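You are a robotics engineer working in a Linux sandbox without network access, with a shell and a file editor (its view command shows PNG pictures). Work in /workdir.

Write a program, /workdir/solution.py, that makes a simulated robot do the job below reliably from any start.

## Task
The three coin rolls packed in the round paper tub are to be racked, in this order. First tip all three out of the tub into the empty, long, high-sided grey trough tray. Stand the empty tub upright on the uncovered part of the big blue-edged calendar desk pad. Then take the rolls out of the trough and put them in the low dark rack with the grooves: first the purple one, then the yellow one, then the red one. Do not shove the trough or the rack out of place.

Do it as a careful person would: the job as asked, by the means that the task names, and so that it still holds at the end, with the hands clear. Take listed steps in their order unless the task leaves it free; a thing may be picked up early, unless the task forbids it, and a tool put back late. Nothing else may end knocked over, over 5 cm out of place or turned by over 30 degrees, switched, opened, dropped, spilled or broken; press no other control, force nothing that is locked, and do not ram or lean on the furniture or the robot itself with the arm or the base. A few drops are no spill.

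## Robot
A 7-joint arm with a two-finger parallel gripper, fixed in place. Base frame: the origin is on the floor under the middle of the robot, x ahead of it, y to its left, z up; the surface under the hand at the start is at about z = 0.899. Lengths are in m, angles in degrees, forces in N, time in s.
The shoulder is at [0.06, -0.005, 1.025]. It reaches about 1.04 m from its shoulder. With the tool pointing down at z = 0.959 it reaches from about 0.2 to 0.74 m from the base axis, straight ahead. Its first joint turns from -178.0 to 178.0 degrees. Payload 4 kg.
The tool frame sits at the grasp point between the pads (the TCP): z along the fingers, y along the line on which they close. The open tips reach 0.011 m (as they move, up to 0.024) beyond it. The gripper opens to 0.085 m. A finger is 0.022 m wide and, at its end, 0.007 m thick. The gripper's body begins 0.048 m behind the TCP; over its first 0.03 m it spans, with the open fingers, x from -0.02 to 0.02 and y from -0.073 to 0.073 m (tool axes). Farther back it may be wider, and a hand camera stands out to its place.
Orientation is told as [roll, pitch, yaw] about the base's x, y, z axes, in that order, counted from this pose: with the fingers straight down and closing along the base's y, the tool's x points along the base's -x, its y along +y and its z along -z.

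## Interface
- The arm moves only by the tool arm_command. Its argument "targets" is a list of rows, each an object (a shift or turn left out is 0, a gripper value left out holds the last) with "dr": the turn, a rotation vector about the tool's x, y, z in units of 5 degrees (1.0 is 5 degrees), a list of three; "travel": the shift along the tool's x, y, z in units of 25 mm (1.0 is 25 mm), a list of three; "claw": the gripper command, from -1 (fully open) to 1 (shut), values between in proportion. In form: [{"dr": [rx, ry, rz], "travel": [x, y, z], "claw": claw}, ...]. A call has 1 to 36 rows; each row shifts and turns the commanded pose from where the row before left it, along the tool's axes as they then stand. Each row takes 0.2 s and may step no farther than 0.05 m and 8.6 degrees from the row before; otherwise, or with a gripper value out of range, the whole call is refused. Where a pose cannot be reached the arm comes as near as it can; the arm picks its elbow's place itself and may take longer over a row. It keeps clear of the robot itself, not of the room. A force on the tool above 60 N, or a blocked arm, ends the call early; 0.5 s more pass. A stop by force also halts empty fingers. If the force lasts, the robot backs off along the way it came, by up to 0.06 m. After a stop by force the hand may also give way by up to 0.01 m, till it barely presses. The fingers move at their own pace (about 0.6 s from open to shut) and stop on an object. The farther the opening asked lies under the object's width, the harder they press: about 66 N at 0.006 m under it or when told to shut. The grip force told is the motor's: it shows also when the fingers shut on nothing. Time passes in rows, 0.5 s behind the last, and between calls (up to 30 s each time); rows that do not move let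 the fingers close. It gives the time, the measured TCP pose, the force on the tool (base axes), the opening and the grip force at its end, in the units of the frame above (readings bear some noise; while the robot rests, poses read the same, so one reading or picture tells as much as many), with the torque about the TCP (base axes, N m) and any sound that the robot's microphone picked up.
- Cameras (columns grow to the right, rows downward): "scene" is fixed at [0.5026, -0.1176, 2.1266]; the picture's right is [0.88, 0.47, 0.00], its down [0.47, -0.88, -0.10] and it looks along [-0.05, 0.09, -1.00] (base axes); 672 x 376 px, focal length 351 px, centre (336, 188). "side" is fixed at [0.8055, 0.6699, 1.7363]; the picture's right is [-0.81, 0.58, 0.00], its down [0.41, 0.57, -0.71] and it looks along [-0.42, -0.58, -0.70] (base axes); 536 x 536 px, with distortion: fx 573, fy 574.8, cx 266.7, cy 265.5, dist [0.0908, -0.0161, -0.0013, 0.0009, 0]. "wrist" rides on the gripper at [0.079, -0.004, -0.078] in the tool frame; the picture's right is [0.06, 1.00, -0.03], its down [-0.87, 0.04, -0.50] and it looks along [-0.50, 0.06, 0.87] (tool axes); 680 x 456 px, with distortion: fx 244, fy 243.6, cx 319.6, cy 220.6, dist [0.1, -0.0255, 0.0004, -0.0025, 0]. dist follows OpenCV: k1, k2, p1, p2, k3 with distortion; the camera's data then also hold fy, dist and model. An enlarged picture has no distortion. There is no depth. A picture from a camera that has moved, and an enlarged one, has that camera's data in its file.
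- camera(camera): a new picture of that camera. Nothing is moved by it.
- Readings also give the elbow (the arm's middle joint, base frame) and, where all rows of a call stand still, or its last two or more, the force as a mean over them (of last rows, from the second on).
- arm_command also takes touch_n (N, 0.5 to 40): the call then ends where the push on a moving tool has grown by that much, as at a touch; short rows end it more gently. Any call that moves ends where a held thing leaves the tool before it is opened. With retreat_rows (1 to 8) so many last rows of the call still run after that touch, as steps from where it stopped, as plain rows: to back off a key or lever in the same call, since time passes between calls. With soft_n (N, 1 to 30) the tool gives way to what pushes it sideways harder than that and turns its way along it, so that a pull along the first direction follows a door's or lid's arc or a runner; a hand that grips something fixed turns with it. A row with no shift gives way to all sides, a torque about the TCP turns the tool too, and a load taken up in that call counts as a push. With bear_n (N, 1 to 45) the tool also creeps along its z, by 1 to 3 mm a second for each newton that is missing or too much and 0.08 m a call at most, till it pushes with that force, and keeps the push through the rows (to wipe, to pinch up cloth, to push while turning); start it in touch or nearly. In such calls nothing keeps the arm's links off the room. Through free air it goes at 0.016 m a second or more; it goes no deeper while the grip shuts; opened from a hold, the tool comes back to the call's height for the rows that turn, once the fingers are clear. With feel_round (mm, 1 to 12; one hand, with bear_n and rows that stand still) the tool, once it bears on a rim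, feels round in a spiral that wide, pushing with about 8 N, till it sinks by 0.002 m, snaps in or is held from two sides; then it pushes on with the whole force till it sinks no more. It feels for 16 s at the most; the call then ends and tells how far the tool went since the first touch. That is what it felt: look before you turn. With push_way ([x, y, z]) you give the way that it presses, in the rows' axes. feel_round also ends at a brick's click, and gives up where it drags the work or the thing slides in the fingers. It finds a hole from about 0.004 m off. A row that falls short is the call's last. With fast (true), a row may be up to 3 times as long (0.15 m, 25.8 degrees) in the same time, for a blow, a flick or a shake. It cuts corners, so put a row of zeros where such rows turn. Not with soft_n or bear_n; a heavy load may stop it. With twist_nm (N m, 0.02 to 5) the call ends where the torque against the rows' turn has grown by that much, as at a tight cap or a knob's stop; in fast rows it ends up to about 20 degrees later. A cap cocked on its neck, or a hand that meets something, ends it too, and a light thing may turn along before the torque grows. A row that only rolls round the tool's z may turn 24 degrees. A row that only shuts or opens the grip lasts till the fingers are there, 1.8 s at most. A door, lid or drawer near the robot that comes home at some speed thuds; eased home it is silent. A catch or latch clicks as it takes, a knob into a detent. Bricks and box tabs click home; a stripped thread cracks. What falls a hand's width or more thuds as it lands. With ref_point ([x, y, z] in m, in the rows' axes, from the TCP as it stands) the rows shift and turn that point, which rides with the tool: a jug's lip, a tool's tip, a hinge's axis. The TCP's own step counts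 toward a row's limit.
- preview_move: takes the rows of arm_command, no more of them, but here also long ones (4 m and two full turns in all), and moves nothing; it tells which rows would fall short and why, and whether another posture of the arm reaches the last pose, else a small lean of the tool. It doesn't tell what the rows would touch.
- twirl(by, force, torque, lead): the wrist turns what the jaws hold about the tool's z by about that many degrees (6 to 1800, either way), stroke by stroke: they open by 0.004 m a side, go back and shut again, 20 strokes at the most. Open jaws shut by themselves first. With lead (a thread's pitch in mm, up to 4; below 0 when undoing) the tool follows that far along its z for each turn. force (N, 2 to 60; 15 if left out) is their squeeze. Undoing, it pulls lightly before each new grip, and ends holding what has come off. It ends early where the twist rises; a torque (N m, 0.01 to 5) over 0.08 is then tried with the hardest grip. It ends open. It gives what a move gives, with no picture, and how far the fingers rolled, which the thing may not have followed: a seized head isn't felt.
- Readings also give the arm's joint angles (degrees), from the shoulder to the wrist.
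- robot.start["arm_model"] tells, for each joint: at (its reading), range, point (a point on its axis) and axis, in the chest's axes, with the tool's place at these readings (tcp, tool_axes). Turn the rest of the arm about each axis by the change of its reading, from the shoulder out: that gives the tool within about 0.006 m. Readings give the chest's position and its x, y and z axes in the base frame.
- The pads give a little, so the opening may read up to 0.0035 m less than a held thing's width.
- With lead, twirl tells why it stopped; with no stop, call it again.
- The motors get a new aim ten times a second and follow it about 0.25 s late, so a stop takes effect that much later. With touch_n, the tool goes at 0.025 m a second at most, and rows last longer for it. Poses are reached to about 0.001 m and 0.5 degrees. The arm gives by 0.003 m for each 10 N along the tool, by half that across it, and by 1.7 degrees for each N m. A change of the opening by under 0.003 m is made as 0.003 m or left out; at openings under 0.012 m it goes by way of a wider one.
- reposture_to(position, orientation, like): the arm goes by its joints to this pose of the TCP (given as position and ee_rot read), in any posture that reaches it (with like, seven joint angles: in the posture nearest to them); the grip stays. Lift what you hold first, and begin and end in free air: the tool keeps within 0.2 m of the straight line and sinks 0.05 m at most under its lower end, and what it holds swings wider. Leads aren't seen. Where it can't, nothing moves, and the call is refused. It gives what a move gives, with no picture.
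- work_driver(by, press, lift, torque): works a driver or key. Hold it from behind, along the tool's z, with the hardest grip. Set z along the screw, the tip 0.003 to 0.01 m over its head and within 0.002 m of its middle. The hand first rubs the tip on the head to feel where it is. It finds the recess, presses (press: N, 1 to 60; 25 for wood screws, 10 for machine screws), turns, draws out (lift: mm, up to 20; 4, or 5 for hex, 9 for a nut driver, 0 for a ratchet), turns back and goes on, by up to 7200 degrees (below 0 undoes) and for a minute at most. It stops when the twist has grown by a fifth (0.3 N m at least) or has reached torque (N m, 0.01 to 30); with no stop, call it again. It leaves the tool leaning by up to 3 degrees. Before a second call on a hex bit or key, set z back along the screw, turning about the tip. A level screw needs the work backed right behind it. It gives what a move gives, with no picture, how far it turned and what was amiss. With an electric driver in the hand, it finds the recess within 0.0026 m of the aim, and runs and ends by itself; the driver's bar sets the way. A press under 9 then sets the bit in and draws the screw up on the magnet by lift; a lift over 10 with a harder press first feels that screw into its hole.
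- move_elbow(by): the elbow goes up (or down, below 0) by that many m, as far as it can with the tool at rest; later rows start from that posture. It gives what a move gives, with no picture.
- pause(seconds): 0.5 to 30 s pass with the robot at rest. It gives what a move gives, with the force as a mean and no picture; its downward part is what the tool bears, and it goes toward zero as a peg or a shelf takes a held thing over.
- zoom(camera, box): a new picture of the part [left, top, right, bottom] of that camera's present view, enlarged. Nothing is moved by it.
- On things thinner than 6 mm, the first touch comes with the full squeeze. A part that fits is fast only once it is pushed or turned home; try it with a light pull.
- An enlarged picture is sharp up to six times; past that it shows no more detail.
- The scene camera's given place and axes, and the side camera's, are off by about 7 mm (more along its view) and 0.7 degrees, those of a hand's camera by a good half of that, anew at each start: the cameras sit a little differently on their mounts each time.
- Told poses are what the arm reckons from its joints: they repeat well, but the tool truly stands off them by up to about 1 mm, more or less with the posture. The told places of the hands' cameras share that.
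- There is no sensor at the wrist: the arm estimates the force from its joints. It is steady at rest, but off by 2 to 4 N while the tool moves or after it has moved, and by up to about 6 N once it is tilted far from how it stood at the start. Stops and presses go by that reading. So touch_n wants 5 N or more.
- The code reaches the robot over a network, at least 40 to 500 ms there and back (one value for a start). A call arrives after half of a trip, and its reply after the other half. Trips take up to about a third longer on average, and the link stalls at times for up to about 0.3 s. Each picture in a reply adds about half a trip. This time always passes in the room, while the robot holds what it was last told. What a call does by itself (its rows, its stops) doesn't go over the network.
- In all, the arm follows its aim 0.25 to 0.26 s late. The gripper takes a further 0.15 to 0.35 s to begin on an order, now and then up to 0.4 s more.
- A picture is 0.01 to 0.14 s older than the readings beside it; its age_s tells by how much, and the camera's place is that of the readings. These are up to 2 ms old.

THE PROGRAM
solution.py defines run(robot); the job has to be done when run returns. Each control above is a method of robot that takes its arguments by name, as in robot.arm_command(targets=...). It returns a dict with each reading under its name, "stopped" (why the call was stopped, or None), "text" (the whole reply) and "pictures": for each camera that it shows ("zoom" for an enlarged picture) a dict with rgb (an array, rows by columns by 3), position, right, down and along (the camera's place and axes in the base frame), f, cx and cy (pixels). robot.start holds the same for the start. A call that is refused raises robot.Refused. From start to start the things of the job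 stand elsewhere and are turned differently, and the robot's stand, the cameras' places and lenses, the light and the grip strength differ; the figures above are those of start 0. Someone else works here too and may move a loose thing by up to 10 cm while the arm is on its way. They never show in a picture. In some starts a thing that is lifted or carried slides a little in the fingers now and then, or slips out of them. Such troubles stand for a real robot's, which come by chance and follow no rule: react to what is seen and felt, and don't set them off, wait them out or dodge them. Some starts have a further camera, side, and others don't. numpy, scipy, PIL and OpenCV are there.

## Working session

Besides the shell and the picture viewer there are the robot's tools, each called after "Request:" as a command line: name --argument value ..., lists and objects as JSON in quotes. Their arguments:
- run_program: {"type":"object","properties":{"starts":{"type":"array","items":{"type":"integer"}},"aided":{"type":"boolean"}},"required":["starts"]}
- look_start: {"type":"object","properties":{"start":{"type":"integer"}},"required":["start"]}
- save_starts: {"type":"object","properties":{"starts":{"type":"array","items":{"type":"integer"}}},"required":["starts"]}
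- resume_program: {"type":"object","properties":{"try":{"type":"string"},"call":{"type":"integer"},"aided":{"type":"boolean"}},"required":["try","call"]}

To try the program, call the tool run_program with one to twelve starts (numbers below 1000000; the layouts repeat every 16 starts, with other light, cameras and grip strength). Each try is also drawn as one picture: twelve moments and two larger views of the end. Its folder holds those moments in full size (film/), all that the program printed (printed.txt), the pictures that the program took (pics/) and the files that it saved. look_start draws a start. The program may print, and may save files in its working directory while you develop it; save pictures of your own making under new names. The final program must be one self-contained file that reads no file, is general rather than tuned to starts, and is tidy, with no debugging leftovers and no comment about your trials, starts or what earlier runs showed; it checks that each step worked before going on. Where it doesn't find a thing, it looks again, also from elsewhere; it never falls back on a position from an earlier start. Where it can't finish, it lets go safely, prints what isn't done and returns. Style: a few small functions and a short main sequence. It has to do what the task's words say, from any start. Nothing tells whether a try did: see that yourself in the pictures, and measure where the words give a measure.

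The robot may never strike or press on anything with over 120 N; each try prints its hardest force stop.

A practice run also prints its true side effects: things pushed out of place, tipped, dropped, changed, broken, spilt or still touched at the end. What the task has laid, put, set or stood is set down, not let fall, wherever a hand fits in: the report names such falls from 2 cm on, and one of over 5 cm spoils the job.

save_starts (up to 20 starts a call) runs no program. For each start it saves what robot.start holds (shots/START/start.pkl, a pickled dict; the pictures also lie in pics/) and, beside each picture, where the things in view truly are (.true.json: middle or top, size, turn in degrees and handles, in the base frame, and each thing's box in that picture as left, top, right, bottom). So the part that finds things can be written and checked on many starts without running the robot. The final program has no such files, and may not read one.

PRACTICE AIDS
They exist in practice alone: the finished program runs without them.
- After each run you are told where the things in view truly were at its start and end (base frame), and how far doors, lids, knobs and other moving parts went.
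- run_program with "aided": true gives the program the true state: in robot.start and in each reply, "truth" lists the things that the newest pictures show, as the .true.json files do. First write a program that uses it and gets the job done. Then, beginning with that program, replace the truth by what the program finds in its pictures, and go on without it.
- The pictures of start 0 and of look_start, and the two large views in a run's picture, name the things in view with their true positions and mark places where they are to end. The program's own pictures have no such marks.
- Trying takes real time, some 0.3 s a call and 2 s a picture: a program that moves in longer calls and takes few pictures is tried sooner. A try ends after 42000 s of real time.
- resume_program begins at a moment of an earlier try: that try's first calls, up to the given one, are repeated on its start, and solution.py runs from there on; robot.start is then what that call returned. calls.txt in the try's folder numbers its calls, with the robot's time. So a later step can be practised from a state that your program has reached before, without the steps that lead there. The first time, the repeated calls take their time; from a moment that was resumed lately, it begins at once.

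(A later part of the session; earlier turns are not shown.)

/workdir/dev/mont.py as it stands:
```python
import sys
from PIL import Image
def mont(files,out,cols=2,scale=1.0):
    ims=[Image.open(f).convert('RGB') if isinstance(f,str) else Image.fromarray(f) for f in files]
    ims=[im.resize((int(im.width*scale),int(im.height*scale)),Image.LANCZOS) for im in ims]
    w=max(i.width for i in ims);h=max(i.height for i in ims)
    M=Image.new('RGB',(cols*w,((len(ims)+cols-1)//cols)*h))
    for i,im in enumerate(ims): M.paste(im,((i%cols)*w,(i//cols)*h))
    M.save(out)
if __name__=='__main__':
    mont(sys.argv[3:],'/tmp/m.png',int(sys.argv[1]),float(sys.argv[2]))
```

```bash
cd /workdir && sed -n 330,900p dev/main.py
```

```text
        points, image = top_view([view], spot, (0.16, 0.16), 0.0007)
        detail = image.mean(-1) - cv2.GaussianBlur(image.mean(-1), (0, 0), 6)
        keys, marks = cv2.SIFT_create(2500, contrastThreshold=0.02).detectAndCompute(
            np.clip(128 + 400 * np.nan_to_num(detail), 0, 255).astype(np.uint8), None)
        if len(keys) < 20:
            return None
        where = points[0, 0] + 0.0007 * np.array([(key.pt[1], key.pt[0], 0) for key in keys])
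        features.append((where, marks, view.flat(where)))
    pairs = []
    for (i, a), (j, b) in itertools.combinations(enumerate(features), 2):
        near = (apart(a[0][:, None], b[0]) < 0.035).astype(np.uint8)
        matches = [m[0] for m in cv2.BFMatcher().knnMatch(a[1], b[1], 2, mask=near)
                   if len(m) == 2 and m[0].distance < 0.7 * m[1].distance]
        pairs.append((i, a[2][[m.queryIdx for m in matches]], j, b[2][[m.trainIdx for m in matches]]))

    def misfit(x):
        views = [View(picture, x[1:]) for picture in pictures]
        gaps = [views[j].flat(views[i].on_plane(a, x[0])) - b for i, a, j, b in pairs]
        return np.r_[250 * np.vstack(gaps).ravel(), x[1:4] / 0.003, x[4:] / 0.004]

    x = np.r_[spot[2], np.zeros(6)]
    for scale in (5, 1.5, 0.6):
        fit = least_squares(misfit, x, loss="cauchy", f_scale=scale, x_scale=1e-3)
        x = fit.x
    agreeing = (np.abs(fit.fun[:-6]).reshape(-1, 2).max(1, initial=0) < 1).sum()
    return (x[0], x[1:]) if agreeing >= 40 else None


def coloured(kind, hue, saturation):
    return (saturation > kind.saturation) & (hue > kind.hues[0]) & (hue < kind.hues[1])


def patches(kind, view):
    """The areas of a picture that have a roll's colour, as flat coordinates."""
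    _, hue, saturation = appearance(blur(view.image(), 0.8))
    mask = cv2.morphologyEx(coloured(kind, hue, saturation).astype(np.uint8), cv2.MORPH_OPEN, np.ones((3, 3)))
    mask = cv2.morphologyEx(mask, cv2.MORPH_CLOSE, np.ones((5, 5)))
    return [cv2.undistortPoints(blob[:, None, ::-1].astype(float), view.lens, view.dist)[:, 0]
            for blob in blobs(mask) if len(blob) > 80]


def long_axis(points):
    return np.linalg.svd(points - points.mean(0), full_matrices=False)[2][0]


def fit_roll(kind, sightings, rest):
    """Fit a cylinder to (view, patch) pairs, level at height rest if it can: the roll, the share that fits."""
    directions = np.array([heading(a)[:2] for a in range(0, 360, 10)]).T
    ring = np.radians(np.arange(0, 360, 6))[:, None]
    extents = [(patch @ directions).max(0) for _, patch in sightings]

    def roll_of(x, y, yaw, rise=0.0, pitch=0.0):
        return Roll(kind, np.array([x / 1000, y / 1000, rest + rise / 1000]), turn(heading(yaw - 90), pitch) @ heading(yaw))

    def misfit(numbers):
        _, centre, axis = roll_of(*numbers)
        side = heading(numbers[2] + 90)
        normals, gaps = np.cos(ring) * side + np.sin(ring) * np.cross(axis, side), []
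        for (view, _), extent in zip(sightings, extents):
            front = kind.radius * normals[normals @ (view.origin - centre) > 0]
            ends = centre + np.vstack([front + axis * kind.length / 2, front - axis * kind.length / 2])
            gaps.append((extent - (view.flat(ends) @ directions).max(0)) * ((centre - view.origin) @ view.axes[:, 2]))
        gaps = 1000 * np.concatenate(gaps)
        return np.r_[np.where(gaps < 0, 0.6, 1.0) * gaps, numbers[3:] / 4]

    view, patch = sightings[0]
    seen = view.on_plane(patch, rest + kind.radius / 2)
    level, fits = np.r_[1000 * seen.mean(0)[:2], bearing(long_axis(seen))], []
    for numbers in (level, np.r_[level, 0, 0]):
        for scale in (3, 1):
            fit = least_squares(misfit, numbers, loss="cauchy", f_scale=scale)
            numbers = fit.x
        fits.append((roll_of(*numbers), np.mean(np.abs(fit.fun) < 1.5)))
    return fits[int(fits[1][1] > fits[0][1] + 0.2)]


# ---------------------------------------------------------------- the workplace

class Workplace:
    """The arm, its cameras and what they have found."""

    def __init__(self, robot):
        self.robot, self.arm = robot, Arm(robot)
        self.counter, self.mount, self.places, self.rolls = ROUGH_COUNTER, np.zeros(6), {}, {}
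        self.first_view = View(robot.start["pictures"]["scene"], on_hand=False)
        p, R = self.arm.pose
        self.camera = R.T @ (robot.start["pictures"]["wrist"]["position"] - p)

    def view(self, camera="wrist"):
        picture = self.robot.camera(camera=camera)["pictures"][camera]
        return View(picture, self.mount) if camera == "wrist" else View(picture, on_hand=False)

    def look(self, target, yaw, distance=0.22, slant=0):
        """A hand picture of target, from above or slanting along yaw, or as nearly so as can be."""
        self.arm.rise(self.counter + 0.11)
        outward = np.cross(heading(bearing(target - SHOULDER)), UP)
        for lean, side in itertools.product((0, 12, 24, 36), (0, 180)):
            frame = turn(outward, lean) @ turn(UP, yaw + side) @ turn([0, -1, 0], slant)
            R = frame @ DOWN @ turn([0, 1, 0], 12)
            if self.arm.fly((target + distance * frame[:, 2] - R @ self.camera, R)):
                return self.view()
        raise Trouble("the hand camera cannot get over the place to be looked at")

    def overviews(self):
        """Sets of views that cover the counter, each from somewhere else, with the area covered."""
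        area = np.array([0.45, 0.0, self.counter]), (0.4, 0.85)
        yield [self.view("scene")], *area
        yield [self.look(at_height(SHOULDER + 0.48 * heading(azimuth), self.counter), azimuth - 180, 0.34)
               for azimuth in (50, 15, -20, -55)], *area
        yield [self.view("scene")], *area

    def guesses(self, thing):
        """Likely places of a thing: where it last was, then the best matches in overviews."""
        if thing in self.places:
            yield self.places[thing]
        for views, centre, half in self.overviews():
            avoid = [search(RACK, views, centre, half)[1].foot] if thing is TROUGH else []
            for _ in range(2):
                place = search(thing, views, centre, half, avoid)[1]
                avoid.append(place.foot)
                yield place

    def spot(self, thing, view, near):
        """Note where a hand picture shows the thing, close to near; tells whether it does."""
        score, place = search(thing, [view], at_height(near, self.counter), (0.12 + thing.length / 2,) * 2)
        place, share = refine(thing, view, place)
        found = share > 0.55 and (thing is TUB or score > 1.1)
        if found:
            self.places[thing] = place
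        return found

    def locate(self, thing):
        """Find a thing from close above; gives the picture."""
        for guess in self.guesses(thing):
            for _ in range(3):
                azimuth = bearing(guess.foot - SHOULDER)
                yaw = azimuth - 50 if thing is TUB else wrap(guess.yaw + 90, azimuth - 270, 180)
                view = self.look(guess.foot + thing.height * UP, yaw, 0.19 if thing is TUB else 0.22)
                if not self.spot(thing, view, guess.foot):
                    break
                if apart(self.places[thing].foot, guess.foot) < 0.04:
                    return view
                guess = self.places[thing]
        raise Trouble(f"the {thing.name} was not found")

    def pad_spots(self):
        """A bare spot of the desk pad from each overview that shows one."""
        for views, centre, half in self.overviews():
            spot = bare_pad_spot(views, centre + PAD * UP, half)
            if spot is not None:
                yield spot
        raise Trouble("the desk pad was not found")

    def survey(self):
        """Take the counter's height and the hand camera's mount from the desk pad's print."""
        looks = ((-215, 0.05, 0.2, -5), (-130, 0, 0.31, 12), (-45, -0.03, 0.25, 38))
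        for spot in self.pad_spots():
            azimuth = bearing(spot - SHOULDER)
            result = calibrate([self.look(spot + shift * heading(azimuth), azimuth + side, distance, slant).picture
                                for side, shift, distance, slant in looks], spot)
            if result:
                self.counter, self.mount = result[0] - PAD, result[1]
                return

    def holder(self, point):
        """The tray that a point lies over, or None."""
        for tray in (TROUGH, RACK):
            if tray in self.places and beyond(tray, self.places[tray], point) < 0:
                return tray
        return None

    def rest(self, kind, point):
        """The height of the middle of a roll that lies flat at point."""
        return self.counter + kind.radius + (FLOOR if self.holder(point) else 0)

    def sighting(self, kind, view, near, within):
        """The largest patch of a roll's colour that lies within some distance of near, or None."""
        for patch in patches(kind, view):
            if apart(view.on_plane(patch, self.counter + 0.02).mean(0), near) < within:
                return view, patch
        return None

    def note_rolls(self, view, near):
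        """Note the rolls that a picture shows in the same tray as near, or else close to it."""
        tray, sightings = self.holder(near), {}
        for kind in KINDS:
            for patch in patches(kind, view):
                where = view.on_plane(patch, self.counter + 0.02).mean(0)
                if self.holder(where) is tray and (tray or apart(where, near) < 0.08):
                    roll, share = fit_roll(kind, [(view, patch)], self.rest(kind, where))
                    if share > (0.3 if tray else 0.75):
                        self.rolls[kind], sightings[kind] = roll, (view, patch)
                        break
        return sightings

    def roll_guesses(self, kind):
        """Where a roll last was, the two trays, then wherever its colour has newly appeared."""
        if kind in self.rolls:
            yield self.rolls[kind].centre
        yield self.places[TROUGH].foot
        yield self.places[RACK].foot
        for views, centre, half in self.overviews():
            (points, now), (_, before) = (top_view(v, centre + 0.02 * UP, half) for v in (views, [self.first_view]))
            old = blur(coloured(kind, *appearance(before)[1:]), 2 + 4 * views[0].on_hand) > 0.05
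            for blob in blobs(coloured(kind, *appearance(now)[1:]) & ~old)[:3]:
                yield points[tuple(blob.T)].mean(0)

    def find_roll(self, kind):
        """Look until a roll is seen; gives the sightings of it and its neighbours."""
        for guess in self.roll_guesses(kind):
            tray = self.holder(guess)
            view = self.locate(tray) if tray else self.look(guess, bearing(guess - SHOULDER) - 180)
            sightings = self.note_rolls(view, self.places[tray].foot if tray else guess)
            if kind in sightings:
                return sightings
        raise Trouble(f"the {kind.name} roll was not found")

    def besides(self, kind):
        return [roll for roll in self.rolls.values() if roll.kind is not kind]

    def is_racked(self, kind):
        roll, rack = self.rolls[kind], self.places[RACK]
        along, across, _ = local(roll.centre, rack)
        return (self.holder(roll.centre) is RACK and abs(roll.axis @ heading(rack.yaw)) < 0.2 and abs(across) < 0.035
                and abs(along % GROOVE - GROOVE / 2) < 0.011)

    def clearance(self, points, target, rolls=()):
        """How far points stay from the counter, trays and rolls, coming down beside target."""
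        gaps = [points[:, 2] - self.counter - (FLOOR if self.holder(target) else 0)]
        for tray in {TROUGH, RACK} & set(self.places):
            along, _, height = local(points, self.places[tray]).T
            out = beyond(tray, self.places[tray], points)
            gaps.append(np.maximum(-out - WALL if self.holder(target) is tray else out, height - tray.height))
            if tray is RACK and self.holder(target) is RACK:
                gaps.append(np.maximum(np.abs(wrap(along, -GROOVE / 2, GROOVE)) - WALL / 2, height - RIB))
        for kind, centre, axis in rolls:
            along = (points - centre) @ axis
            off = points - centre - np.outer(along, axis)
            off[:, 2] = np.maximum(off[:, 2], 0)
            gaps.append(np.maximum(np.abs(along) - kind.length / 2, np.linalg.norm(off, axis=1) - kind.radius))
        return np.min(gaps)


def beyond(tray, place, points):
    """How far points lie outside a tray's outline (negative inside)."""
    return (np.abs(local(points, place)[..., :2]) - [tray.length / 2, tray.width / 2]).max(-1)


# ---------------------------------------------------------------- the hand's shape

def fingertip(width):
    """How far the fingertips reach beyond the TCP at an opening."""
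    return np.sqrt(0.0575 ** 2 - (width / 2 - 0.0057) ** 2) - 0.033


def fingers(width):
    sections = [(0, 0.0075, 0.011)] + [(back, 0.0145, 0.011) for back in (0.007, 0.015, 0.023, 0.031, 0.039)]
    sections += [(0.043, 0.023, 0.0195), (0.05, 0.034, 0.0195)]
    return np.array([(x * half, side * (width / 2 + y * thick), fingertip(width) - back)
                     for back, thick, half in sections
                     for x in (-1, -0.5, 0, 0.5, 1) for y in (0, 0.5, 1) for side in (-1, 1)])


HAND_BODY = np.vstack([list(itertools.product(*box)) for box in (
    ((-0.02, 0.02), (-0.073, 0.073), (-0.048, -0.078)),
    ((0.07, 0.11), (-0.022, 0.022), (-0.078, -0.118)),
    ((-0.05, 0.04), (-0.045, 0.045), (-0.078, -0.115)),
    ((-0.05, 0.09), (-0.045, 0.045), (-0.15, -0.3)))])


def placed(points, pose):
    return points @ pose[1].T + pose[0]


# ---------------------------------------------------------------- the tub

def rim_pinch(back, slant):
    """The tool's pose that pinches the tub's wall, in the frame of its rim (x towards the lip)."""
    tangent, outward = heading(back), heading(back + 90)
    up_wall = turn(tangent, -7) @ UP
    z = turn(np.cross(tangent, up_wall), slant) @ -up_wall
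    x = np.cross(np.cross(tangent, up_wall), z)
    corner = 0.049 * outward - 0.032 * up_wall + 0.001 * tangent
    return corner + 0.011 * x - fingertip(0) * z, np.c_[x, np.cross(z, x), z]


def holding(pinch, rim, rotation):
    """The tool's pose when the pinched tub has its rim's middle at rim, turned by rotation."""
    return rim + rotation @ pinch[0], rotation @ pinch[1]


def pouring_way(work, pinch, veer):
    """Poses that tip the tub over its lip, as low in the trough as is clear of the walls."""
    trough = work.places[TROUGH]
    direction = wrap(trough.yaw, -150, 90)
    lengthwise = abs(wrap(direction - trough.yaw, -90, 180)) < 45
    aim = trough.foot + (0.1 if lengthwise else 0.05) * heading(direction)
    run_ups = (0.055, 0.055, 0.08, 0.11) if lengthwise else (0.05, 0.05, 0.058, 0.065)
    shell = np.array([(0.056 - 0.2 * depth) * heading(a) - depth * UP
                      for a in range(0, 360, 10) for depth in np.linspace(0, TUB.height, 12)])
    way = []
    for tilt in (0, 20, 40, 60, 72, 82, 90, 97, 107, 115):
        rotation = turn(UP, direction + veer) @ turn([0, 1, 0], tilt)
        lip = aim - heading(direction + veer) * np.interp(tilt, (0, 85, 100, 115), run_ups)
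        for height in np.arange(np.interp(tilt, (0, 30, 60, 82), (0.15, 0.125, 0.08, 0.03)), 0.2, 0.002):
            rim = lip + height * UP - TUB.width / 2 * rotation[:, 0]
            pose = holding(pinch, rim, rotation)
            solid = np.vstack([placed(shell, (rim, rotation)), placed(np.vstack([fingers(0), HAND_BODY]), pose)])
            if work.clearance(solid, trough.foot) > 0.008:
                break
        way.append(pose)
    return way


def packing(work, view):
    """The bearing of the rolls that lie in the tub, or None if it is empty."""
    total = 0j
    for kind in KINDS:
        sighting = work.sighting(kind, view, work.places[TUB].foot, 0.04)
        if sighting:
            seen = view.on_plane(sighting[1], work.counter + 0.03)
            total += np.sqrt(len(seen)) * np.exp(2j * np.radians(bearing(long_axis(seen))))
    return np.degrees(np.angle(total)) / 2 if total else None


def tub_plans(work, spot, packed):
    """Ways to handle the tub, best first: the pinching pose, the pour and the standing pose."""
    foot = work.places[TUB].foot
    azimuth = bearing(foot - SHOULDER)
    facing = azimuth - 20 if packed is None else wrap(packed + 90, azimuth - 110, 180)
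    for flip, (back, slant), veer in itertools.product((0, 180), ((60, 40), (60, 28), (50, 40)), (0, -10)):
        pinch = rim_pinch(back, slant)
        pose = holding(pinch, foot + TUB.height * UP, turn(UP, facing + flip))
        if work.clearance(placed(np.vstack([fingers(0.019), HAND_BODY]), pose), foot) > 0.003:
            pour = [] if packed is None else pouring_way(work, pinch, veer)
            stand = holding(pinch, spot + TUB.height * UP, turn(UP, bearing(spot - SHOULDER) - 60))
            yield pose, pour, stand
            yield pose, pour[:-1], stand


def take_tub(work, spot, packed):
    """Pinch the tub's wall in a way that lets the rest be done; gives that plan, or None."""
    arm, foot = work.arm, work.places[TUB].foot
    arm.grip(0.019)
    for pose, pour, stand in tub_plans(work, spot, packed):
        lifted = raised(pose, 0.08)
        way = [pose, lifted] + arc(lifted, (pour or [stand])[0]) + pour[1:]
        if arm.fly(lifted) and arm.reaches(way):
            break
    else:
        raise Trouble("the tub cannot be handled where it stands")
    place, share = refine(TUB, work.view(), work.places[TUB])
    if share < 0.5 or apart(place.foot, foot) > 0.008:
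        return None
    arm.follow([(pose[0] + 0.05 * UP + 0.12 * at_height(pose[0] - foot, 0), pose[1])])
    if arm.feel(pose) > 0.01 or arm.grip(0) < 0.002:
        return None
    return pour, stand


def tip_out(arm, pour):
    """Tip the held tub out, slowly where the rolls leave it, and bring it upright again."""
    if arm.carry(arc(arm.pose, pour[0]), step=0.025, angle=6):
        if arm.carry(pour[1:6], angle=5):
            arm.carry(pour[6:], step=0.008, angle=1.5)
        arm.carry([raised(arm.pose, 0.04), raised(pour[3], 0.04), pour[0]])


def empty_and_stand_tub(work):
    arm, spot = work.arm, next(work.pad_spots())
    for _ in range(6):
        packed = packing(work, work.locate(TUB))
        if packed is None and apart(work.places[TUB].foot, spot) < 0.04:
            return
        plan = take_tub(work, spot, packed)
        if not plan:
            arm.grip(0.018)
            continue
        pour, stand = plan
        grasped = arm.pose
        middle = grasped[1].T @ (work.places[TUB].foot + TUB.height * UP - grasped[0])
        arm.carry([raised(grasped, 0.08)], step=0.015)
        if pour:
            tip_out(arm, pour)
        arm.carry(arc(arm.pose, raised(stand, 0.06)) + [raised(stand, 0.025)])
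        arm.set_down(stand[0][2] - 0.004, 0.018)
        work.places[TUB] = Place(at_height(placed(middle, arm.pose), work.counter), 0)
    raise Trouble("the tub could not be emptied and stood on the pad")


# ---------------------------------------------------------------- the rolls

def best_first(options):
    return [option for _, option in sorted(options, key=lambda pair: -pair[0])]


def frames(axis, endwise, leans):
    """Tool rotations that close on a roll's ends or sides, each with its lean about the roll."""
    down = axis * axis[2] - UP
    for sign, lean in itertools.product((1, -1), leans):
        z = turn(axis, lean) @ down / np.linalg.norm(down)
        y = sign * (axis if endwise else np.cross(axis, z))
        yield np.c_[np.cross(y, z), y, z], lean


def awkwardness(work, pose):
    """A cost for hanging the hand's body low over the counter or winding the wrist to its end."""
    low = work.counter + 0.1 - placed(HAND_BODY, pose)[:, 2].min()
    return 0.02 * max(low, 0) + 1e-4 * max(abs(polar(pose)[3]) - 150, 0)


def grasps(work, kind):
    """The grasps of a roll by its ends or its sides that are clear of everything else, best first."""
    roll, others, options = work.rolls[kind], work.besides(kind), []
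    for endwise, leans, shifts in ((True, (0, -8, 8, -16, 16, -26, 26), (0, -0.003, 0.003, -0.006, 0.006)),
                                   (False, (0, -12, 12), (0, -0.01, 0.01))):
        width = kind.length if endwise else 2 * kind.radius
        for play, slide in ((0.007, 0), (0.004, 0), (0.005, -0.002), (0.005, 0.002)):
            hand = np.vstack([fingers(width + 2 * play), fingers(width), HAND_BODY])
            for (R, lean), shift, depth in itertools.product(frames(roll.axis, endwise, leans), shifts, (0.006, 0.003)):
                held = np.array([shift, 0, fingertip(width) - depth])
                pose = roll.centre - R @ held + slide * R[:, 1], R
                gap = work.clearance(placed(hand, pose), roll.centre, others)
                if gap > 0.0005:
                    merit = (min(gap, 0.004) + 0.3 * (play - abs(slide) + depth) + 0.001 * endwise
                             - 0.1 * abs(shift) - 3e-5 * abs(lean) - awkwardness(work, pose))
                    options.append((merit, Grasp(pose, width + 2 * play, width, endwise, held)))
    return best_first(options)


def make_room(work, kind):
    """Roll the wanted roll, or the last one in its way, towards the trough's middle under the fingertips."""
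    arm, roll = work.arm, work.rolls[kind]
    ahead = heading(bearing(roll.axis) + 90)
    ahead *= np.sign(ahead @ (work.places[TROUGH].foot - roll.centre))
    for other in sorted(work.besides(kind), key=lambda other: other.centre @ ahead):
        if 0 < (other.centre - roll.centre) @ ahead < 0.042 and apart(other.centre, roll.centre) < 0.065:
            roll = other
    top, options = roll.centre + (roll.kind.radius + fingertip(0)) * UP, []
    for R, _ in frames(heading(bearing(roll.axis)), True, (0,)):
        forward = R[:, 0] * np.sign(R[:, 0] @ ahead)
        for behind in (0.006, 0.003, 0, -0.003):
            pose = top - behind * forward, R
            gap = work.clearance(placed(fingers(0), pose), top, work.besides(roll.kind))
            options.append((min(gap, 0.001) + 0.1 * behind - awkwardness(work, pose), (pose, forward, behind)))
    pose, forward, behind = best_first(options)[0]
    arm.grip(0)
    if arm.fly(raised(pose, 0.08)) and arm.follow([raised(pose, 0.045)]):
        arm.feel(raised(pose, -0.006))
        pressed = arm.pose[0] - 0.001 * UP
        rolled = pressed + 2 * (behind + 0.006) * forward
        arm.follow([(p, pose[1]) for p in (pressed, rolled, rolled + 0.012 * (forward + UP))], step=0.007)


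def groove_poses(work, kind, grasp, racked):
    """Tool poses that lay the held roll in a free groove, best first."""
    rack, options = work.places[RACK], []
    hand = np.vstack([fingers(grasp.width), fingers(grasp.width + 0.01), HAND_BODY])
    for offset in GROOVE * (np.arange(8) - 3.5):
        centre = rack.foot + offset * heading(rack.yaw) + (FLOOR + kind.radius) * UP
        if any(apart(roll.centre, centre) < 0.03 for roll in racked):
            continue
        need = np.clip(apart(centre, SHOULDER) - 0.62, 0, 1) * 250
        outward = heading(bearing(centre - SHOULDER))
        for R, lean in frames(heading(rack.yaw + 90), grasp.endwise, (0, -12, 12, -24, 24, -36, 36)):
            pose = centre - R @ grasp.held, R
            gap = work.clearance(placed(hand, pose), centre, racked)
            if gap > -0.006:
                merit = (min(gap, 0.003) - 0.3 * offset ** 2 - 0.01 * apart(centre, SHOULDER)
                         - 1e-4 * abs(np.degrees(np.arcsin(R[:, 2] @ outward)) - need) - 3e-5 * abs(lean)
                         - 1e-5 * abs(polar(pose)[3] - polar(grasp.pose)[3]) - awkwardness(work, pose))
                options.append((merit, pose))
    return best_first(options)


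def carrying_way(work, start, goal):
    """From start up over the trough's wall and round to a little above goal."""
    level = work.counter + 0.092
    over_start, over_goal = (raised(pose, level - pose[0][2]) for pose in (start, goal))
    return [over_start] + arc(over_start, over_goal) + [raised(goal, 0.025)]


def recheck(work, kind, first, sightings):
    """Hover for a grasp and fit the rolls again from there; gives the corrected grasp, or None."""
    work.arm.grip(first.opening)
    if not work.arm.fly(raised(first.pose, 0.09)):
        return None
    view = work.view()
    for other, sighting in sightings.items():
        centre = work.rolls[other].centre
        second = work.sighting(other, view, centre, 0.03)
        roll, share = fit_roll(other, [sighting, second], work.rest(other, centre)) if second else (None, 0)
        if share > 0.5:
            work.rolls[other] = roll
        elif other is kind:
            return None
    return next((g for g in grasps(work, kind) if g.pose[1][:, 1] @ first.pose[1][:, 1] > 0.9), None)


def move_roll(work, kind, grasp):
    """Take a roll and lay it in a groove; tells whether the hand got hold of it."""
    arm = work.arm
    for goal in groove_poses(work, kind, grasp, work.besides(kind))[:40]:
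        if arm.reaches([grasp.pose] + carrying_way(work, grasp.pose, goal) + [goal]):
            break
    else:
        raise Trouble("no groove is within reach")
    arm.grip(grasp.opening)
    arm.follow([raised(grasp.pose, 0.055)])
    if arm.feel(grasp.pose) > 0.004 or abs(arm.grip(0) - grasp.width) > 0.005:
        arm.grip(grasp.opening)
        return False
    way = carrying_way(work, arm.pose, goal)
    if arm.carry(way[:1], step=0.015):
        arm.carry(way[1:], step=0.03)
    arm.set_down(goal[0][2] - 0.002, grasp.width + 0.01)
    work.rolls[kind] = work.rolls[kind]._replace(centre=placed(grasp.held, arm.pose))
    return True


def rack_roll(work, kind):
    hemmed_in = False
    for _ in range(14):
        sightings = work.find_roll(kind)
        if work.is_racked(kind):
            return
        options = grasps(work, kind)
        if (hemmed_in or not options) and work.holder(work.rolls[kind].centre) is TROUGH:
            make_room(work, kind)
            hemmed_in = False
        elif options:
            grasp = recheck(work, kind, options[0], sightings)
            hemmed_in = grasp and not move_roll(work, kind, grasp)
    raise Trouble(f"the {kind.name} roll could not be racked")


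def run(robot):
    work = Workplace(robot)
    try:
        work.survey()
        work.locate(TROUGH)
        empty_and_stand_tub(work)
        work.locate(RACK)
        for kind in KINDS:
            rack_roll(work, kind)
        for kind in KINDS:
            if not work.is_racked(kind):
                rack_roll(work, kind)
    except Trouble as trouble:
        print("Not done:", trouble)
    work.arm.rise(work.counter + 0.13)
```

```bash
cd /workdir && cat dev/hooks.py dev/mk.sh dev/sm.py dev/common.py; ls dev; ls runs | tail -20
```

```text
# ================= development hooks (not part of the final program) =================
import pickle as _pk, time as _time, traceback as _tb
_log=open('log.txt','w'); _T={}; _S=[]; _clock=[0]
_N={'tub':'paper tub','trough':'narrow tray','rack':'coin roll tray','purple':'two euro coin roll','yellow':'one euro coin roll','red':'five cent coin roll'}
np.set_printoptions(precision=1,suppress=True,linewidth=200)
def L(*a): _log.write('%5.1f '%_clock[0]+' '.join(str(x) for x in a)+'\n'); _log.flush()
_print=print
def print(*a): L('PRINT',*a); _print(*a)
class _Proxy:
    def __init__(s,r): s._r=r; s.start=r.start; s.Refused=r.Refused; s.n=0; s.note(r.start,'start')
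    def note(s,r,name):
        _clock[0]=r.get('clock',_clock[0]) if hasattr(r,'get') else _clock[0]
        for t in r.get('truth') or []:
            o=_T.get(t['name'])
            if o and t['name'] in _N.values() and 'centre' in o and np.linalg.norm(np.array(o['centre'])-t['centre'])>0.004:
                L('    moved',[k for k in _N if _N[k]==t['name']][0],o['centre'],'->',t['centre'],'yaw',t['yaw'],'tilt',t['tilt']) if (t['name'] in ('narrow tray','coin roll tray') or name!='arm_command' or s.w>0.07 or 'left' in str(r.get('stopped'))) else None
            _T[t['name']]=t
        s.w=r.get('grip_width',getattr(s,'w',0))
    def __getattr__(s,name):
        f=getattr(s._r,name)
        def g(**k):
            s.n+=1
            try: r=f(**k)
            except s.Refused as e:
                L('  #%d refused'%s.n,name,str(e)[:80]); raise
            s.note(r,name)
            if name=='camera':
                _S.append(dict(n=s.n,cam=k['camera'],pic=r['pictures'][k['camera']],truth=dict(_T),clock=_clock[0]))
                L('  #%d picture %d'%(s.n,len(_S)-1),k['camera'])
            elif name=='preview_move':
                if 'fall short' in r['text']: L('  #%d preview'%s.n,r['text'][17:130])
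            elif 'joint angles' in r:
                if 0.002<r['grip_width']<0.009 and 'paper tub' in _T:
                    t=_T['paper tub']; R=Rot.from_euler('xyz',r['ee_rot'],degrees=True).as_matrix()@DOWN
                    L('    tub in hand',1000*R.T@(np.array(t['centre'])-r['position']),'tilt',t['tilt'],'foot',round(1000*(t['foot_top_z'][0]-_T['narrow tray']['foot_top_z'][0])))
                snd=[l for l in r['text'].split('\n') if 'sound' in l]
                L('  #%d'%s.n,name[:6],len(k.get('targets',[])),r['position'],'q',np.round(r['joint angles']).astype(int).tolist(),'w',r['grip_width'],'g',round(r['grasp_force']),'F',r['wrist_force'],('STOP '+r['stopped']) if r['stopped'] else '',*snd)
            return r
        return g
def _hook(name,show):
    f=globals()[name]
    def g(*a,**k):
        r=f(*a,**k)
        try: show(r,*a,**k)
        except Exception as e: L('hook',name,repr(e))
        return r
    globals()[name]=g
def _perr(thing,p):
    t=_T.get(_N[thing.name])
    if not t: return np.round(p.foot,3),round(p.yaw)
    return 'err',1000*(p.foot[:2]-t['centre'][:2]),round(wrap(p.yaw-t['yaw']-(90 if thing is TROUGH else 0),-90,180),1) if thing is not TUB else ''
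def _rerr(r):
    t=_T.get(_N[r.kind.name])
    if not t: return np.round(r.centre,3),round(bearing(r.axis))
    return 'err',1000*(r.centre-t['centre']),round(wrap(bearing(r.axis)-t['yaw'],-90,180),1),'pitch',round(np.degrees(np.arcsin(r.axis[2])))
_hook('search',lambda r,thing,*a,**k:L('E search',thing.name,'%.2f'%r[0],*_perr(thing,r[1])))
_hook('refine',lambda r,thing,*a,**k:L('E refine',thing.name,'%.2f'%r[1],*_perr(thing,r[0])))
_hook('fit_roll',lambda r,kind,s,*a,**k:L('E roll',kind.name,len(s),'%.2f'%r[1],*_rerr(r[0])))
_hook('calibrate',lambda r,*a:L('E calib',r and (round(1000*(r[0]-PAD-_T['narrow tray']['foot_top_z'][0]),1) if _T else r[0],r[1]*[1e3,1e3,1e3,57,57,57])))
_hook('bare_pad_spot',lambda r,*a:L('E spot',r is not None and np.round(r,3).tolist(),_T.get('desk pad',{}).get('top')))
def _gshow(r,work,kind):
    roll=work.rolls[kind]; rolls=work.rolls.values()
    g=r[0] if r else None
    L('E grasps',roll.kind.name,len(r),g and ('end' if g.endwise else 'side','open %.0f'%(1000*(g.opening-g.width)),'held',1000*g.held,'lean %.0f'%np.degrees(np.arccos(min(1,-g.pose[1][2,2]))),'wrist %.0f'%polar(g.pose)[3]),
      'in trough',[(o.kind.name[0],np.round(1000*local(o.centre,work.places[TROUGH])).astype(int).tolist(),round(wrap(bearing(o.axis)-work.places[TROUGH].yaw,0,180))) for o in rolls])
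_hook('grasps',_gshow)
_hook('make_room',lambda r,work,kind:L('NUDGED',kind.name))
_carry=Arm.carry
def _c(self,way,**k):
    r=_carry(self,way,**k)
    if r and self.reply['grip_width']<0.01 and k.get('angle')==6:
        self.robot.camera(camera='wrist'); self.robot.camera(camera='scene')
    return r
Arm.carry=_c
_run=run
def run(robot):
    t0=_time.time()
    try: _run(_Proxy(robot))
    except Exception: L('CRASH',' | '.join(l.strip() for l in _tb.format_exc().split('\n') if 'solution.py' in l or 'Error' in l or 'Stop' in l))
    for k,n in _N.items():
        if n in _T: L('END',k,_T[n]['centre'],_T[n]['yaw'],_T[n]['tilt'])
    L('real',round(_time.time()-t0))
    _pk.dump(_S,open('shots.pkl','wb'))
cat /workdir/dev/main.py /workdir/dev/hooks.py > /workdir/solution.py
import sys,glob,re
for d in sorted(glob.glob(f'/workdir/runs/{sys.argv[1]}*')):
    print('==',d.split('/')[-1]); seen=set(); worst={}; ref=0; pv=0; qm=0
    for l in open(d+'/log.txt'):
        l=l.rstrip().replace('np.float64','').replace('array','')
        m=re.search(r'E (refine|search|roll) (\w+) (?:(\d) )?([\d.]+)(?: err \[([^\]]*)\])?',l)
        if m:
            e=max(abs(float(x)) for x in m[5].split()) if m[5] else 0
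            if m[1]=='search': continue
            k=m[2] if m[1]=='refine' else 'roll'+m[3]; w=worst.setdefault(k,[0,9]); w[0]=max(w[0],e); w[1]=min(w[1],float(m[4]))
            if e>5 and k!='roll1' or e>8: print(l[:120])
            continue
        if 'E grasps' in l:
            k=l.split()[3]
            if k in seen and 'None' not in l: continue
            seen.add(k); print((l if k=='purple' or 'None' in l else l.split('in trough')[0]).replace("'",'').replace('  ',' ')[:210]); continue
        if 'tub in hand' in l: continue
        if 'refused' in l: ref+=1; continue
        if 'preview' in l: pv+=1; continue
        if 'STOP' in l and 'as much as was asked' in l: continue
        if re.search('STOP|NUDGED|moved|PRINT|CRASH|calib|hook|sound',l): print(re.sub(r' q \[[^\]]*\]','',l)[:200])
        if 'real' in l: print(l,'refused',ref,'previews',pv,{k:(round(v[0],1),v[1]) for k,v in worst.items()})
import numpy as np, cv2, pickle, glob, sys
from mont import mont
def load(run): return pickle.load(open(glob.glob(f'/workdir/runs/{run}/shots.pkl')[0],'rb'))
def project(pic,P):
    A=np.array([pic['right'],pic['down'],pic['along']]); X=(np.asarray(P)-pic['position'])@A.T
    x,y=X[...,0]/X[...,2],X[...,1]/X[...,2]
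    k1,k2,p1,p2,_=pic.get('dist',np.zeros(5)); r=x*x+y*y; g=1+k1*r+k2*r*r
    return np.stack([pic['f']*(x*g+2*p1*x*y+p2*(r+2*x*x))+pic['cx'],pic.get('fy',pic['f'])*(y*g+p1*(r+2*y*y)+2*p2*x*y)+pic['cy']],-1)
def mount_of(run):
    import re
    for l in open(f'/workdir/runs/{run}/log.txt'):
        if 'E calib' in l and 'array' in l:
            return np.array([float(x) for x in re.search(r'array\(\[(.*)\]\)',l)[1].split(',')])/[1e3,1e3,1e3,57,57,57]
    return np.zeros(6)
common.py
e1.py
e2.py
e3.py
e4.py
e5.py
e6.py
e7.py
geo.py
hooks.py
lib0.py
m1.py
main.py
main_v1.py
main_v2.py
mk.sh
mont.py
ortho.py
p1.py
p2.py
p3.py
p4.py
p5.py
pm.py
sm.py
sum.sh
t1.py
t10.py
t11.py
t12.py
t13.py
t14.py
t2.py
t3.py
t4.py
t5.py
t6.py
t7.py
t8.py
t9.py
017_start26
017_start28
018_start18
019_start33
019_start34
019_start42
019_start46
022_start125
022_start33
022_start35
022_start36
022_start37
022_start38
022_start39
022_start40
022_start41
022_start43
022_start45
022_start47
023_start45
```

Request:
run_program --starts '[45,47,37,44]' --aided true

```text
start 45: the program ran to its end; ended at 109 s after 55 calls; force stops 0; side effects: none; picture: runs/024_start45/film.png
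truly, at the start (base frame, m): paper tub middle [0.447, 0.193, 0.931], turned -99.0 degrees; narrow tray middle [0.439, -0.038, 0.921], turned 1.0 degrees; desk pad top [0.442, 0.385, 0.899], turned -87.0 degrees; two euro coin roll middle [0.464, 0.191, 0.913], turned 81.0 degrees; coin roll tray middle [0.444, -0.43, 0.905], turned 80.0 degrees; one euro coin roll middle [0.43, 0.196, 0.912], turned 77.0 degrees; five cent coin roll middle [0.445, 0.194, 0.928], turned -100.0 degrees; player card middle [0.581, -0.009, 0.944], turned -87.0 degrees; ok key middle [0.591, 0.108, 0.93], slid to -0.0 (shut 0.0, open 0.002); player card middle [0.617, -0.007, 0.944], turned -87.0 degrees; pay out key middle [0.588, 0.16, 0.93], slid to -0.0 (shut 0.0, open 0.002); plus ten key middle [0.629, 0.11, 0.93], slid to -0.0 (shut 0.0, open 0.002); plus five key middle [0.626, 0.162, 0.93], slid to -0.0 (shut 0.0, open 0.002); player card middle [0.653, -0.005, 0.944], turned -87.0 degrees; zero key middle [0.576, -0.116, 0.916], slid to -0.0 (shut 0.0, open 0.002); one key middle [0.601, -0.114, 0.916], slid to -0.0 (shut 0.0, open 0.002)
truly, at the end (base frame, m): paper tub middle [0.447, 0.193, 0.931], turned -99.0 degrees; narrow tray middle [0.439, -0.038, 0.921], turned 1.0 degrees; desk pad top [0.442, 0.385, 0.899], turned -87.0 degrees; two euro coin roll middle [0.464, 0.191, 0.913], turned 81.0 degrees; coin roll tray middle [0.444, -0.43, 0.905], turned 80.0 degrees; one euro coin roll middle [0.43, 0.196, 0.912], turned 77.0 degrees; five cent coin roll middle [0.445, 0.194, 0.928], turned -100.0 degrees; pay out key middle [0.588, 0.16, 0.93], slid to -0.0 (shut 0.0, open 0.002); ok key middle [0.591, 0.108, 0.93], slid to -0.0 (shut 0.0, open 0.002); plus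 five key middle [0.626, 0.162, 0.93], slid to -0.0 (shut 0.0, open 0.002); plus ten key middle [0.629, 0.11, 0.93], slid to -0.0 (shut 0.0, open 0.002); card terminal middle [0.658, 0.138, 0.924], turned -87.0 degrees; player card middle [0.581, -0.009, 0.944], turned -87.0 degrees; player card middle [0.617, -0.007, 0.944], turned -87.0 degrees; player card middle [0.653, -0.005, 0.944], turned -87.0 degrees; card rack middle [0.651, -0.005, 0.909], turned -87.0 degrees
truly, parts that move: ok key slides from 0 (shut) to 2 (open) mm: -0 at the start, -0 to -0 on the way, -0 at the end; pay out key slides from 0 (shut) to 2 (open) mm: -0 at the start, -0 to -0 on the way, -0 at the end; plus ten key slides from 0 (shut) to 2 (open) mm: -0 at the start, -0 to -0 on the way, -0 at the end; plus five key slides from 0 (shut) to 2 (open) mm: -0 at the start, -0 to -0 on the way, -0 at the end; zero key slides from 0 (shut) to 2 (open) mm: -0 at the start, -0 to -0 on the way, -0 at the end; one key slides from 0 (shut) to 2 (open) mm: -0 at the start, -0 to -0 on the way, -0 at the end; comma key slides from 0 (shut) to 2 (open) mm: -0 at the start, -0 to -0 on the way, -0 at the end; equals key slides from 0 (shut) to 2 (open) mm: -0 at the start, -0 to -0 on the way, -0 at the end
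Not done: the tub could not be emptied and stood on the pad

start 47: the program ran to its end; ended at 109 s after 59 calls; force stops 0; side effects: none; picture: runs/024_start47/film.png
truly, at the start (base frame, m): paper tub middle [0.546, 0.17, 0.925], turned -103.0 degrees; narrow tray middle [0.486, -0.051, 0.915], turned 3.0 degrees; desk pad top [0.55, 0.35, 0.894], turned -94.0 degrees; two euro coin roll middle [0.557, 0.168, 0.907], turned 82.0 degrees; coin roll tray middle [0.416, -0.442, 0.9], turned 109.0 degrees; one euro coin roll middle [0.53, 0.172, 0.906], turned 83.0 degrees; five cent coin roll middle [0.541, 0.172, 0.925], turned -97.0 degrees; player card middle [0.648, -0.043, 0.938], turned -101.0 degrees; ok key middle [0.661, 0.055, 0.924], slid to -0.0 (shut 0.0, open 0.002); player card middle [0.683, -0.05, 0.938], turned -101.0 degrees; zero key middle [0.615, -0.164, 0.91], slid to -0.0 (shut 0.0, open 0.002); pay out key middle [0.664, 0.107, 0.924], slid to -0.0 (shut 0.0, open 0.002); comma key middle [0.613, -0.192, 0.91], slid to -0.0 (shut 0.0, open 0.002); one key middle [0.641, -0.166, 0.91], slid to -0.0 (shut 0.0, open 0.002); plus ten key middle [0.698, 0.052, 0.924], slid to -0.0 (shut 0.0, open 0.002); equals key middle [0.611, -0.22, 0.91], slid to -0.0 (shut 0.0, open 0.002)
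truly, at the end (base frame, m): paper tub middle [0.546, 0.17, 0.925], turned -103.0 degrees; narrow tray middle [0.486, -0.051, 0.915], turned 3.0 degrees; desk pad top [0.55, 0.35, 0.894], turned -94.0 degrees; two euro coin roll middle [0.557, 0.168, 0.907], turned 82.0 degrees; coin roll tray middle [0.416, -0.442, 0.9], turned 109.0 degrees; one euro coin roll middle [0.53, 0.172, 0.906], turned 83.0 degrees; five cent coin roll middle [0.541, 0.172, 0.925], turned -97.0 degrees; pay out key middle [0.664, 0.107, 0.924], slid to -0.0 (shut 0.0, open 0.002); ok key middle [0.661, 0.055, 0.924], slid to -0.0 (shut 0.0, open 0.002); plus five key middle [0.702, 0.104, 0.924], slid to -0.0 (shut 0.0, open 0.002); plus ten key middle [0.698, 0.052, 0.924], slid to -0.0 (shut 0.0, open 0.002); card terminal middle [0.73, 0.076, 0.919], turned -94.0 degrees; player card middle [0.648, -0.043, 0.938], turned -101.0 degrees; player card middle [0.683, -0.05, 0.938], turned -101.0 degrees; player card middle [0.719, -0.057, 0.938], turned -101.0 degrees; card rack middle [0.717, -0.056, 0.904], turned -101.0 degrees
truly, parts that move: ok key slides from 0 (shut) to 2 (open) mm: -0 at the start, -0 to -0 on the way, -0 at the end; zero key slides from 0 (shut) to 2 (open) mm: -0 at the start, -0 to -0 on the way, -0 at the end; pay out key slides from 0 (shut) to 2 (open) mm: -0 at the start, -0 to -0 on the way, -0 at the end; comma key slides from 0 (shut) to 2 (open) mm: -0 at the start, -0 to -0 on the way, -0 at the end; one key slides from 0 (shut) to 2 (open) mm: -0 at the start, -0 to -0 on the way, -0 at the end; plus ten key slides from 0 (shut) to 2 (open) mm: -0 at the start, -0 to -0 on the way, -0 at the end; equals key slides from 0 (shut) to 2 (open) mm: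 -0 at the start, -0 to -0 on the way, -0 at the end; plus five key slides from 0 (shut) to 2 (open) mm: -0 at the start, -0 to -0 on the way, -0 at the end
Not done: the tub could not be emptied and stood on the pad

start 37: the program ran to its end; ended at 103 s after 55 calls; force stops 0; side effects: none; picture: runs/024_start37/film.png
truly, at the start (base frame, m): paper tub middle [0.499, 0.175, 0.93], turned -83.0 degrees; narrow tray middle [0.398, -0.088, 0.92], turned -177.0 degrees; desk pad top [0.501, 0.358, 0.898], turned -93.0 degrees; two euro coin roll middle [0.513, 0.173, 0.912], turned 95.0 degrees; coin roll tray middle [0.405, -0.419, 0.904], turned -102.0 degrees; one euro coin roll middle [0.486, 0.173, 0.911], turned 97.0 degrees; five cent coin roll middle [0.494, 0.177, 0.932], turned 90.0 degrees
truly, at the end (base frame, m): paper tub middle [0.499, 0.175, 0.93], turned -83.0 degrees; narrow tray middle [0.398, -0.088, 0.92], turned -177.0 degrees; desk pad top [0.501, 0.358, 0.898], turned -93.0 degrees; two euro coin roll middle [0.513, 0.173, 0.912], turned 95.0 degrees; coin roll tray middle [0.405, -0.419, 0.904], turned -102.0 degrees; one euro coin roll middle [0.486, 0.173, 0.911], turned 97.0 degrees; five cent coin roll middle [0.494, 0.177, 0.932], turned 90.0 degrees; pay out key middle [0.62, 0.117, 0.929], slid to -0.0 (shut 0.0, open 0.002); ok key middle [0.617, 0.065, 0.929], slid to -0.0 (shut 0.0, open 0.002); plus five key middle [0.658, 0.115, 0.929], slid to -0.0 (shut 0.0, open 0.002); plus ten key middle [0.655, 0.063, 0.929], slid to -0.0 (shut 0.0, open 0.002); card terminal middle [0.686, 0.088, 0.923], turned -93.0 degrees; player card middle [0.594, -0.05, 0.943], turned -93.0 degrees; player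 card middle [0.63, -0.051, 0.943], turned -93.0 degrees; player card middle [0.666, -0.053, 0.943], turned -93.0 degrees; card rack middle [0.664, -0.053, 0.908], turned -93.0 degrees
truly, parts that move: pay out key slides from 0 (shut) to 2 (open) mm: -0 at the start, -0 to -0 on the way, -0 at the end; plus five key slides from 0 (shut) to 2 (open) mm: -0 at the start, -0 to -0 on the way, -0 at the end; ok key slides from 0 (shut) to 2 (open) mm: -0 at the start, -0 to -0 on the way, -0 at the end; plus ten key slides from 0 (shut) to 2 (open) mm: -0 at the start, -0 to -0 on the way, -0 at the end; zero key slides from 0 (shut) to 2 (open) mm: -0 at the start, -0 to -0 on the way, -0 at the end; comma key slides from 0 (shut) to 2 (open) mm: -0 at the start, -0 to -0 on the way, -0 at the end; equals key slides from 0 (shut) to 2 (open) mm: -0 at the start, -0 to -0 on the way, -0 at the end; plus key slides from 0 (shut) to 2 (open) mm: -0 at the start, -0 to -0 on the way, -0 at the end
Not done: the tub could not be emptied and stood on the pad

start 44: the program ran to its end; ended at 224 s after 104 calls; force stops 0; side effects: none; picture: runs/024_start44/film.png
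truly, at the start (base frame, m): paper tub middle [0.495, 0.183, 0.935], turned -68.0 degrees; narrow tray middle [0.42, -0.083, 0.925], turned 91.0 degrees; desk pad top [0.482, 0.368, 0.903], turned -86.0 degrees; two euro coin roll middle [0.508, 0.189, 0.917], turned 112.0 degrees; coin roll tray middle [0.503, -0.555, 0.909], turned -75.0 degrees; one euro coin roll middle [0.479, 0.176, 0.916], turned 108.0 degrees; five cent coin roll middle [0.493, 0.173, 0.937], turned 128.0 degrees; player card middle [0.621, -0.009, 0.948], turned -91.0 degrees; zero key middle [0.618, -0.132, 0.92], slid to -0.0 (shut 0.0, open 0.002); comma key middle [0.62, -0.16, 0.919], slid to -0.0 (shut 0.0, open 0.002); player card middle [0.657, -0.01, 0.948], turned -91.0 degrees; equals key middle [0.622, -0.188, 0.919], slid to -0.0 (shut 0.0, open 0.002); one key middle [0.644, -0.13, 0.92], slid to -0.0 (shut 0.0, open 0.002); plus key middle [0.624, -0.216, 0.919], slid to -0.0 (shut 0.0, open 0.002); two key middle [0.646, -0.158, 0.919], slid to -0.0 (shut 0.0, open 0.002); three key middle [0.648, -0.186, 0.92], slid to -0.0 (shut 0.0, open 0.002)
truly, at the end (base frame, m): paper tub middle [0.492, 0.37, 0.938], turned -117.0 degrees; narrow tray middle [0.42, -0.085, 0.925], turned 91.0 degrees; desk pad top [0.482, 0.368, 0.903], turned -86.0 degrees; two euro coin roll middle [0.491, -0.506, 0.918], turned 15.0 degrees; coin roll tray middle [0.503, -0.555, 0.909], turned -75.0 degrees; one euro coin roll middle [0.478, -0.466, 0.916], turned 16.0 degrees; five cent coin roll middle [0.501, -0.538, 0.915], turned -164.0 degrees; receipt pad middle [0.686, -0.547, 0.903], turned -62.0 degrees; desk bell middle [0.668, -0.697, 0.926], turned -86.0 degrees; ten euro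 banknote middle [0.66, -0.281, 0.905], its own corners [[0.6, -0.32, 0.904], [0.727, -0.308, 0.904], [0.72, -0.242, 0.904], [0.594, -0.253, 0.904]], 100% lying open; rubber stamp middle [0.806, -0.583, 0.939], turned -78.0 degrees; plus key middle [0.624, -0.216, 0.919], slid to -0.0 (shut 0.0, open 0.002); ink pad middle [0.798, -0.699, 0.908], turned -86.0 degrees; minus key middle [0.65, -0.214, 0.919], slid to -0.0 (shut 0.0, open 0.002); equals key middle [0.622, -0.188, 0.919], slid to -0.0 (shut 0.0, open 0.002); banknote tray middle [0.733, -0.276, 0.907], turned -86.0 degrees
truly, parts that move: zero key slides from 0 (shut) to 2 (open) mm: -0 at the start, -0 to -0 on the way, -0 at the end; comma key slides from 0 (shut) to 2 (open) mm: -0 at the start, -0 to -0 on the way, -0 at the end; equals key slides from 0 (shut) to 2 (open) mm: -0 at the start, -0 to -0 on the way, -0 at the end; one key slides from 0 (shut) to 2 (open) mm: -0 at the start, -0 to -0 on the way, -0 at the end; plus key slides from 0 (shut) to 2 (open) mm: -0 at the start, -0 to -0 on the way, -0 at the end; two key slides from 0 (shut) to 2 (open) mm: -0 at the start, -0 to -0 on the way, -0 at the end; three key slides from 0 (shut) to 2 (open) mm: -0 at the start, -0 to -0 on the way, -0 at the end; pay out key slides from 0 (shut) to 2 (open) mm: -0 at the start, -0 to -0 on the way, -0 at the end
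```

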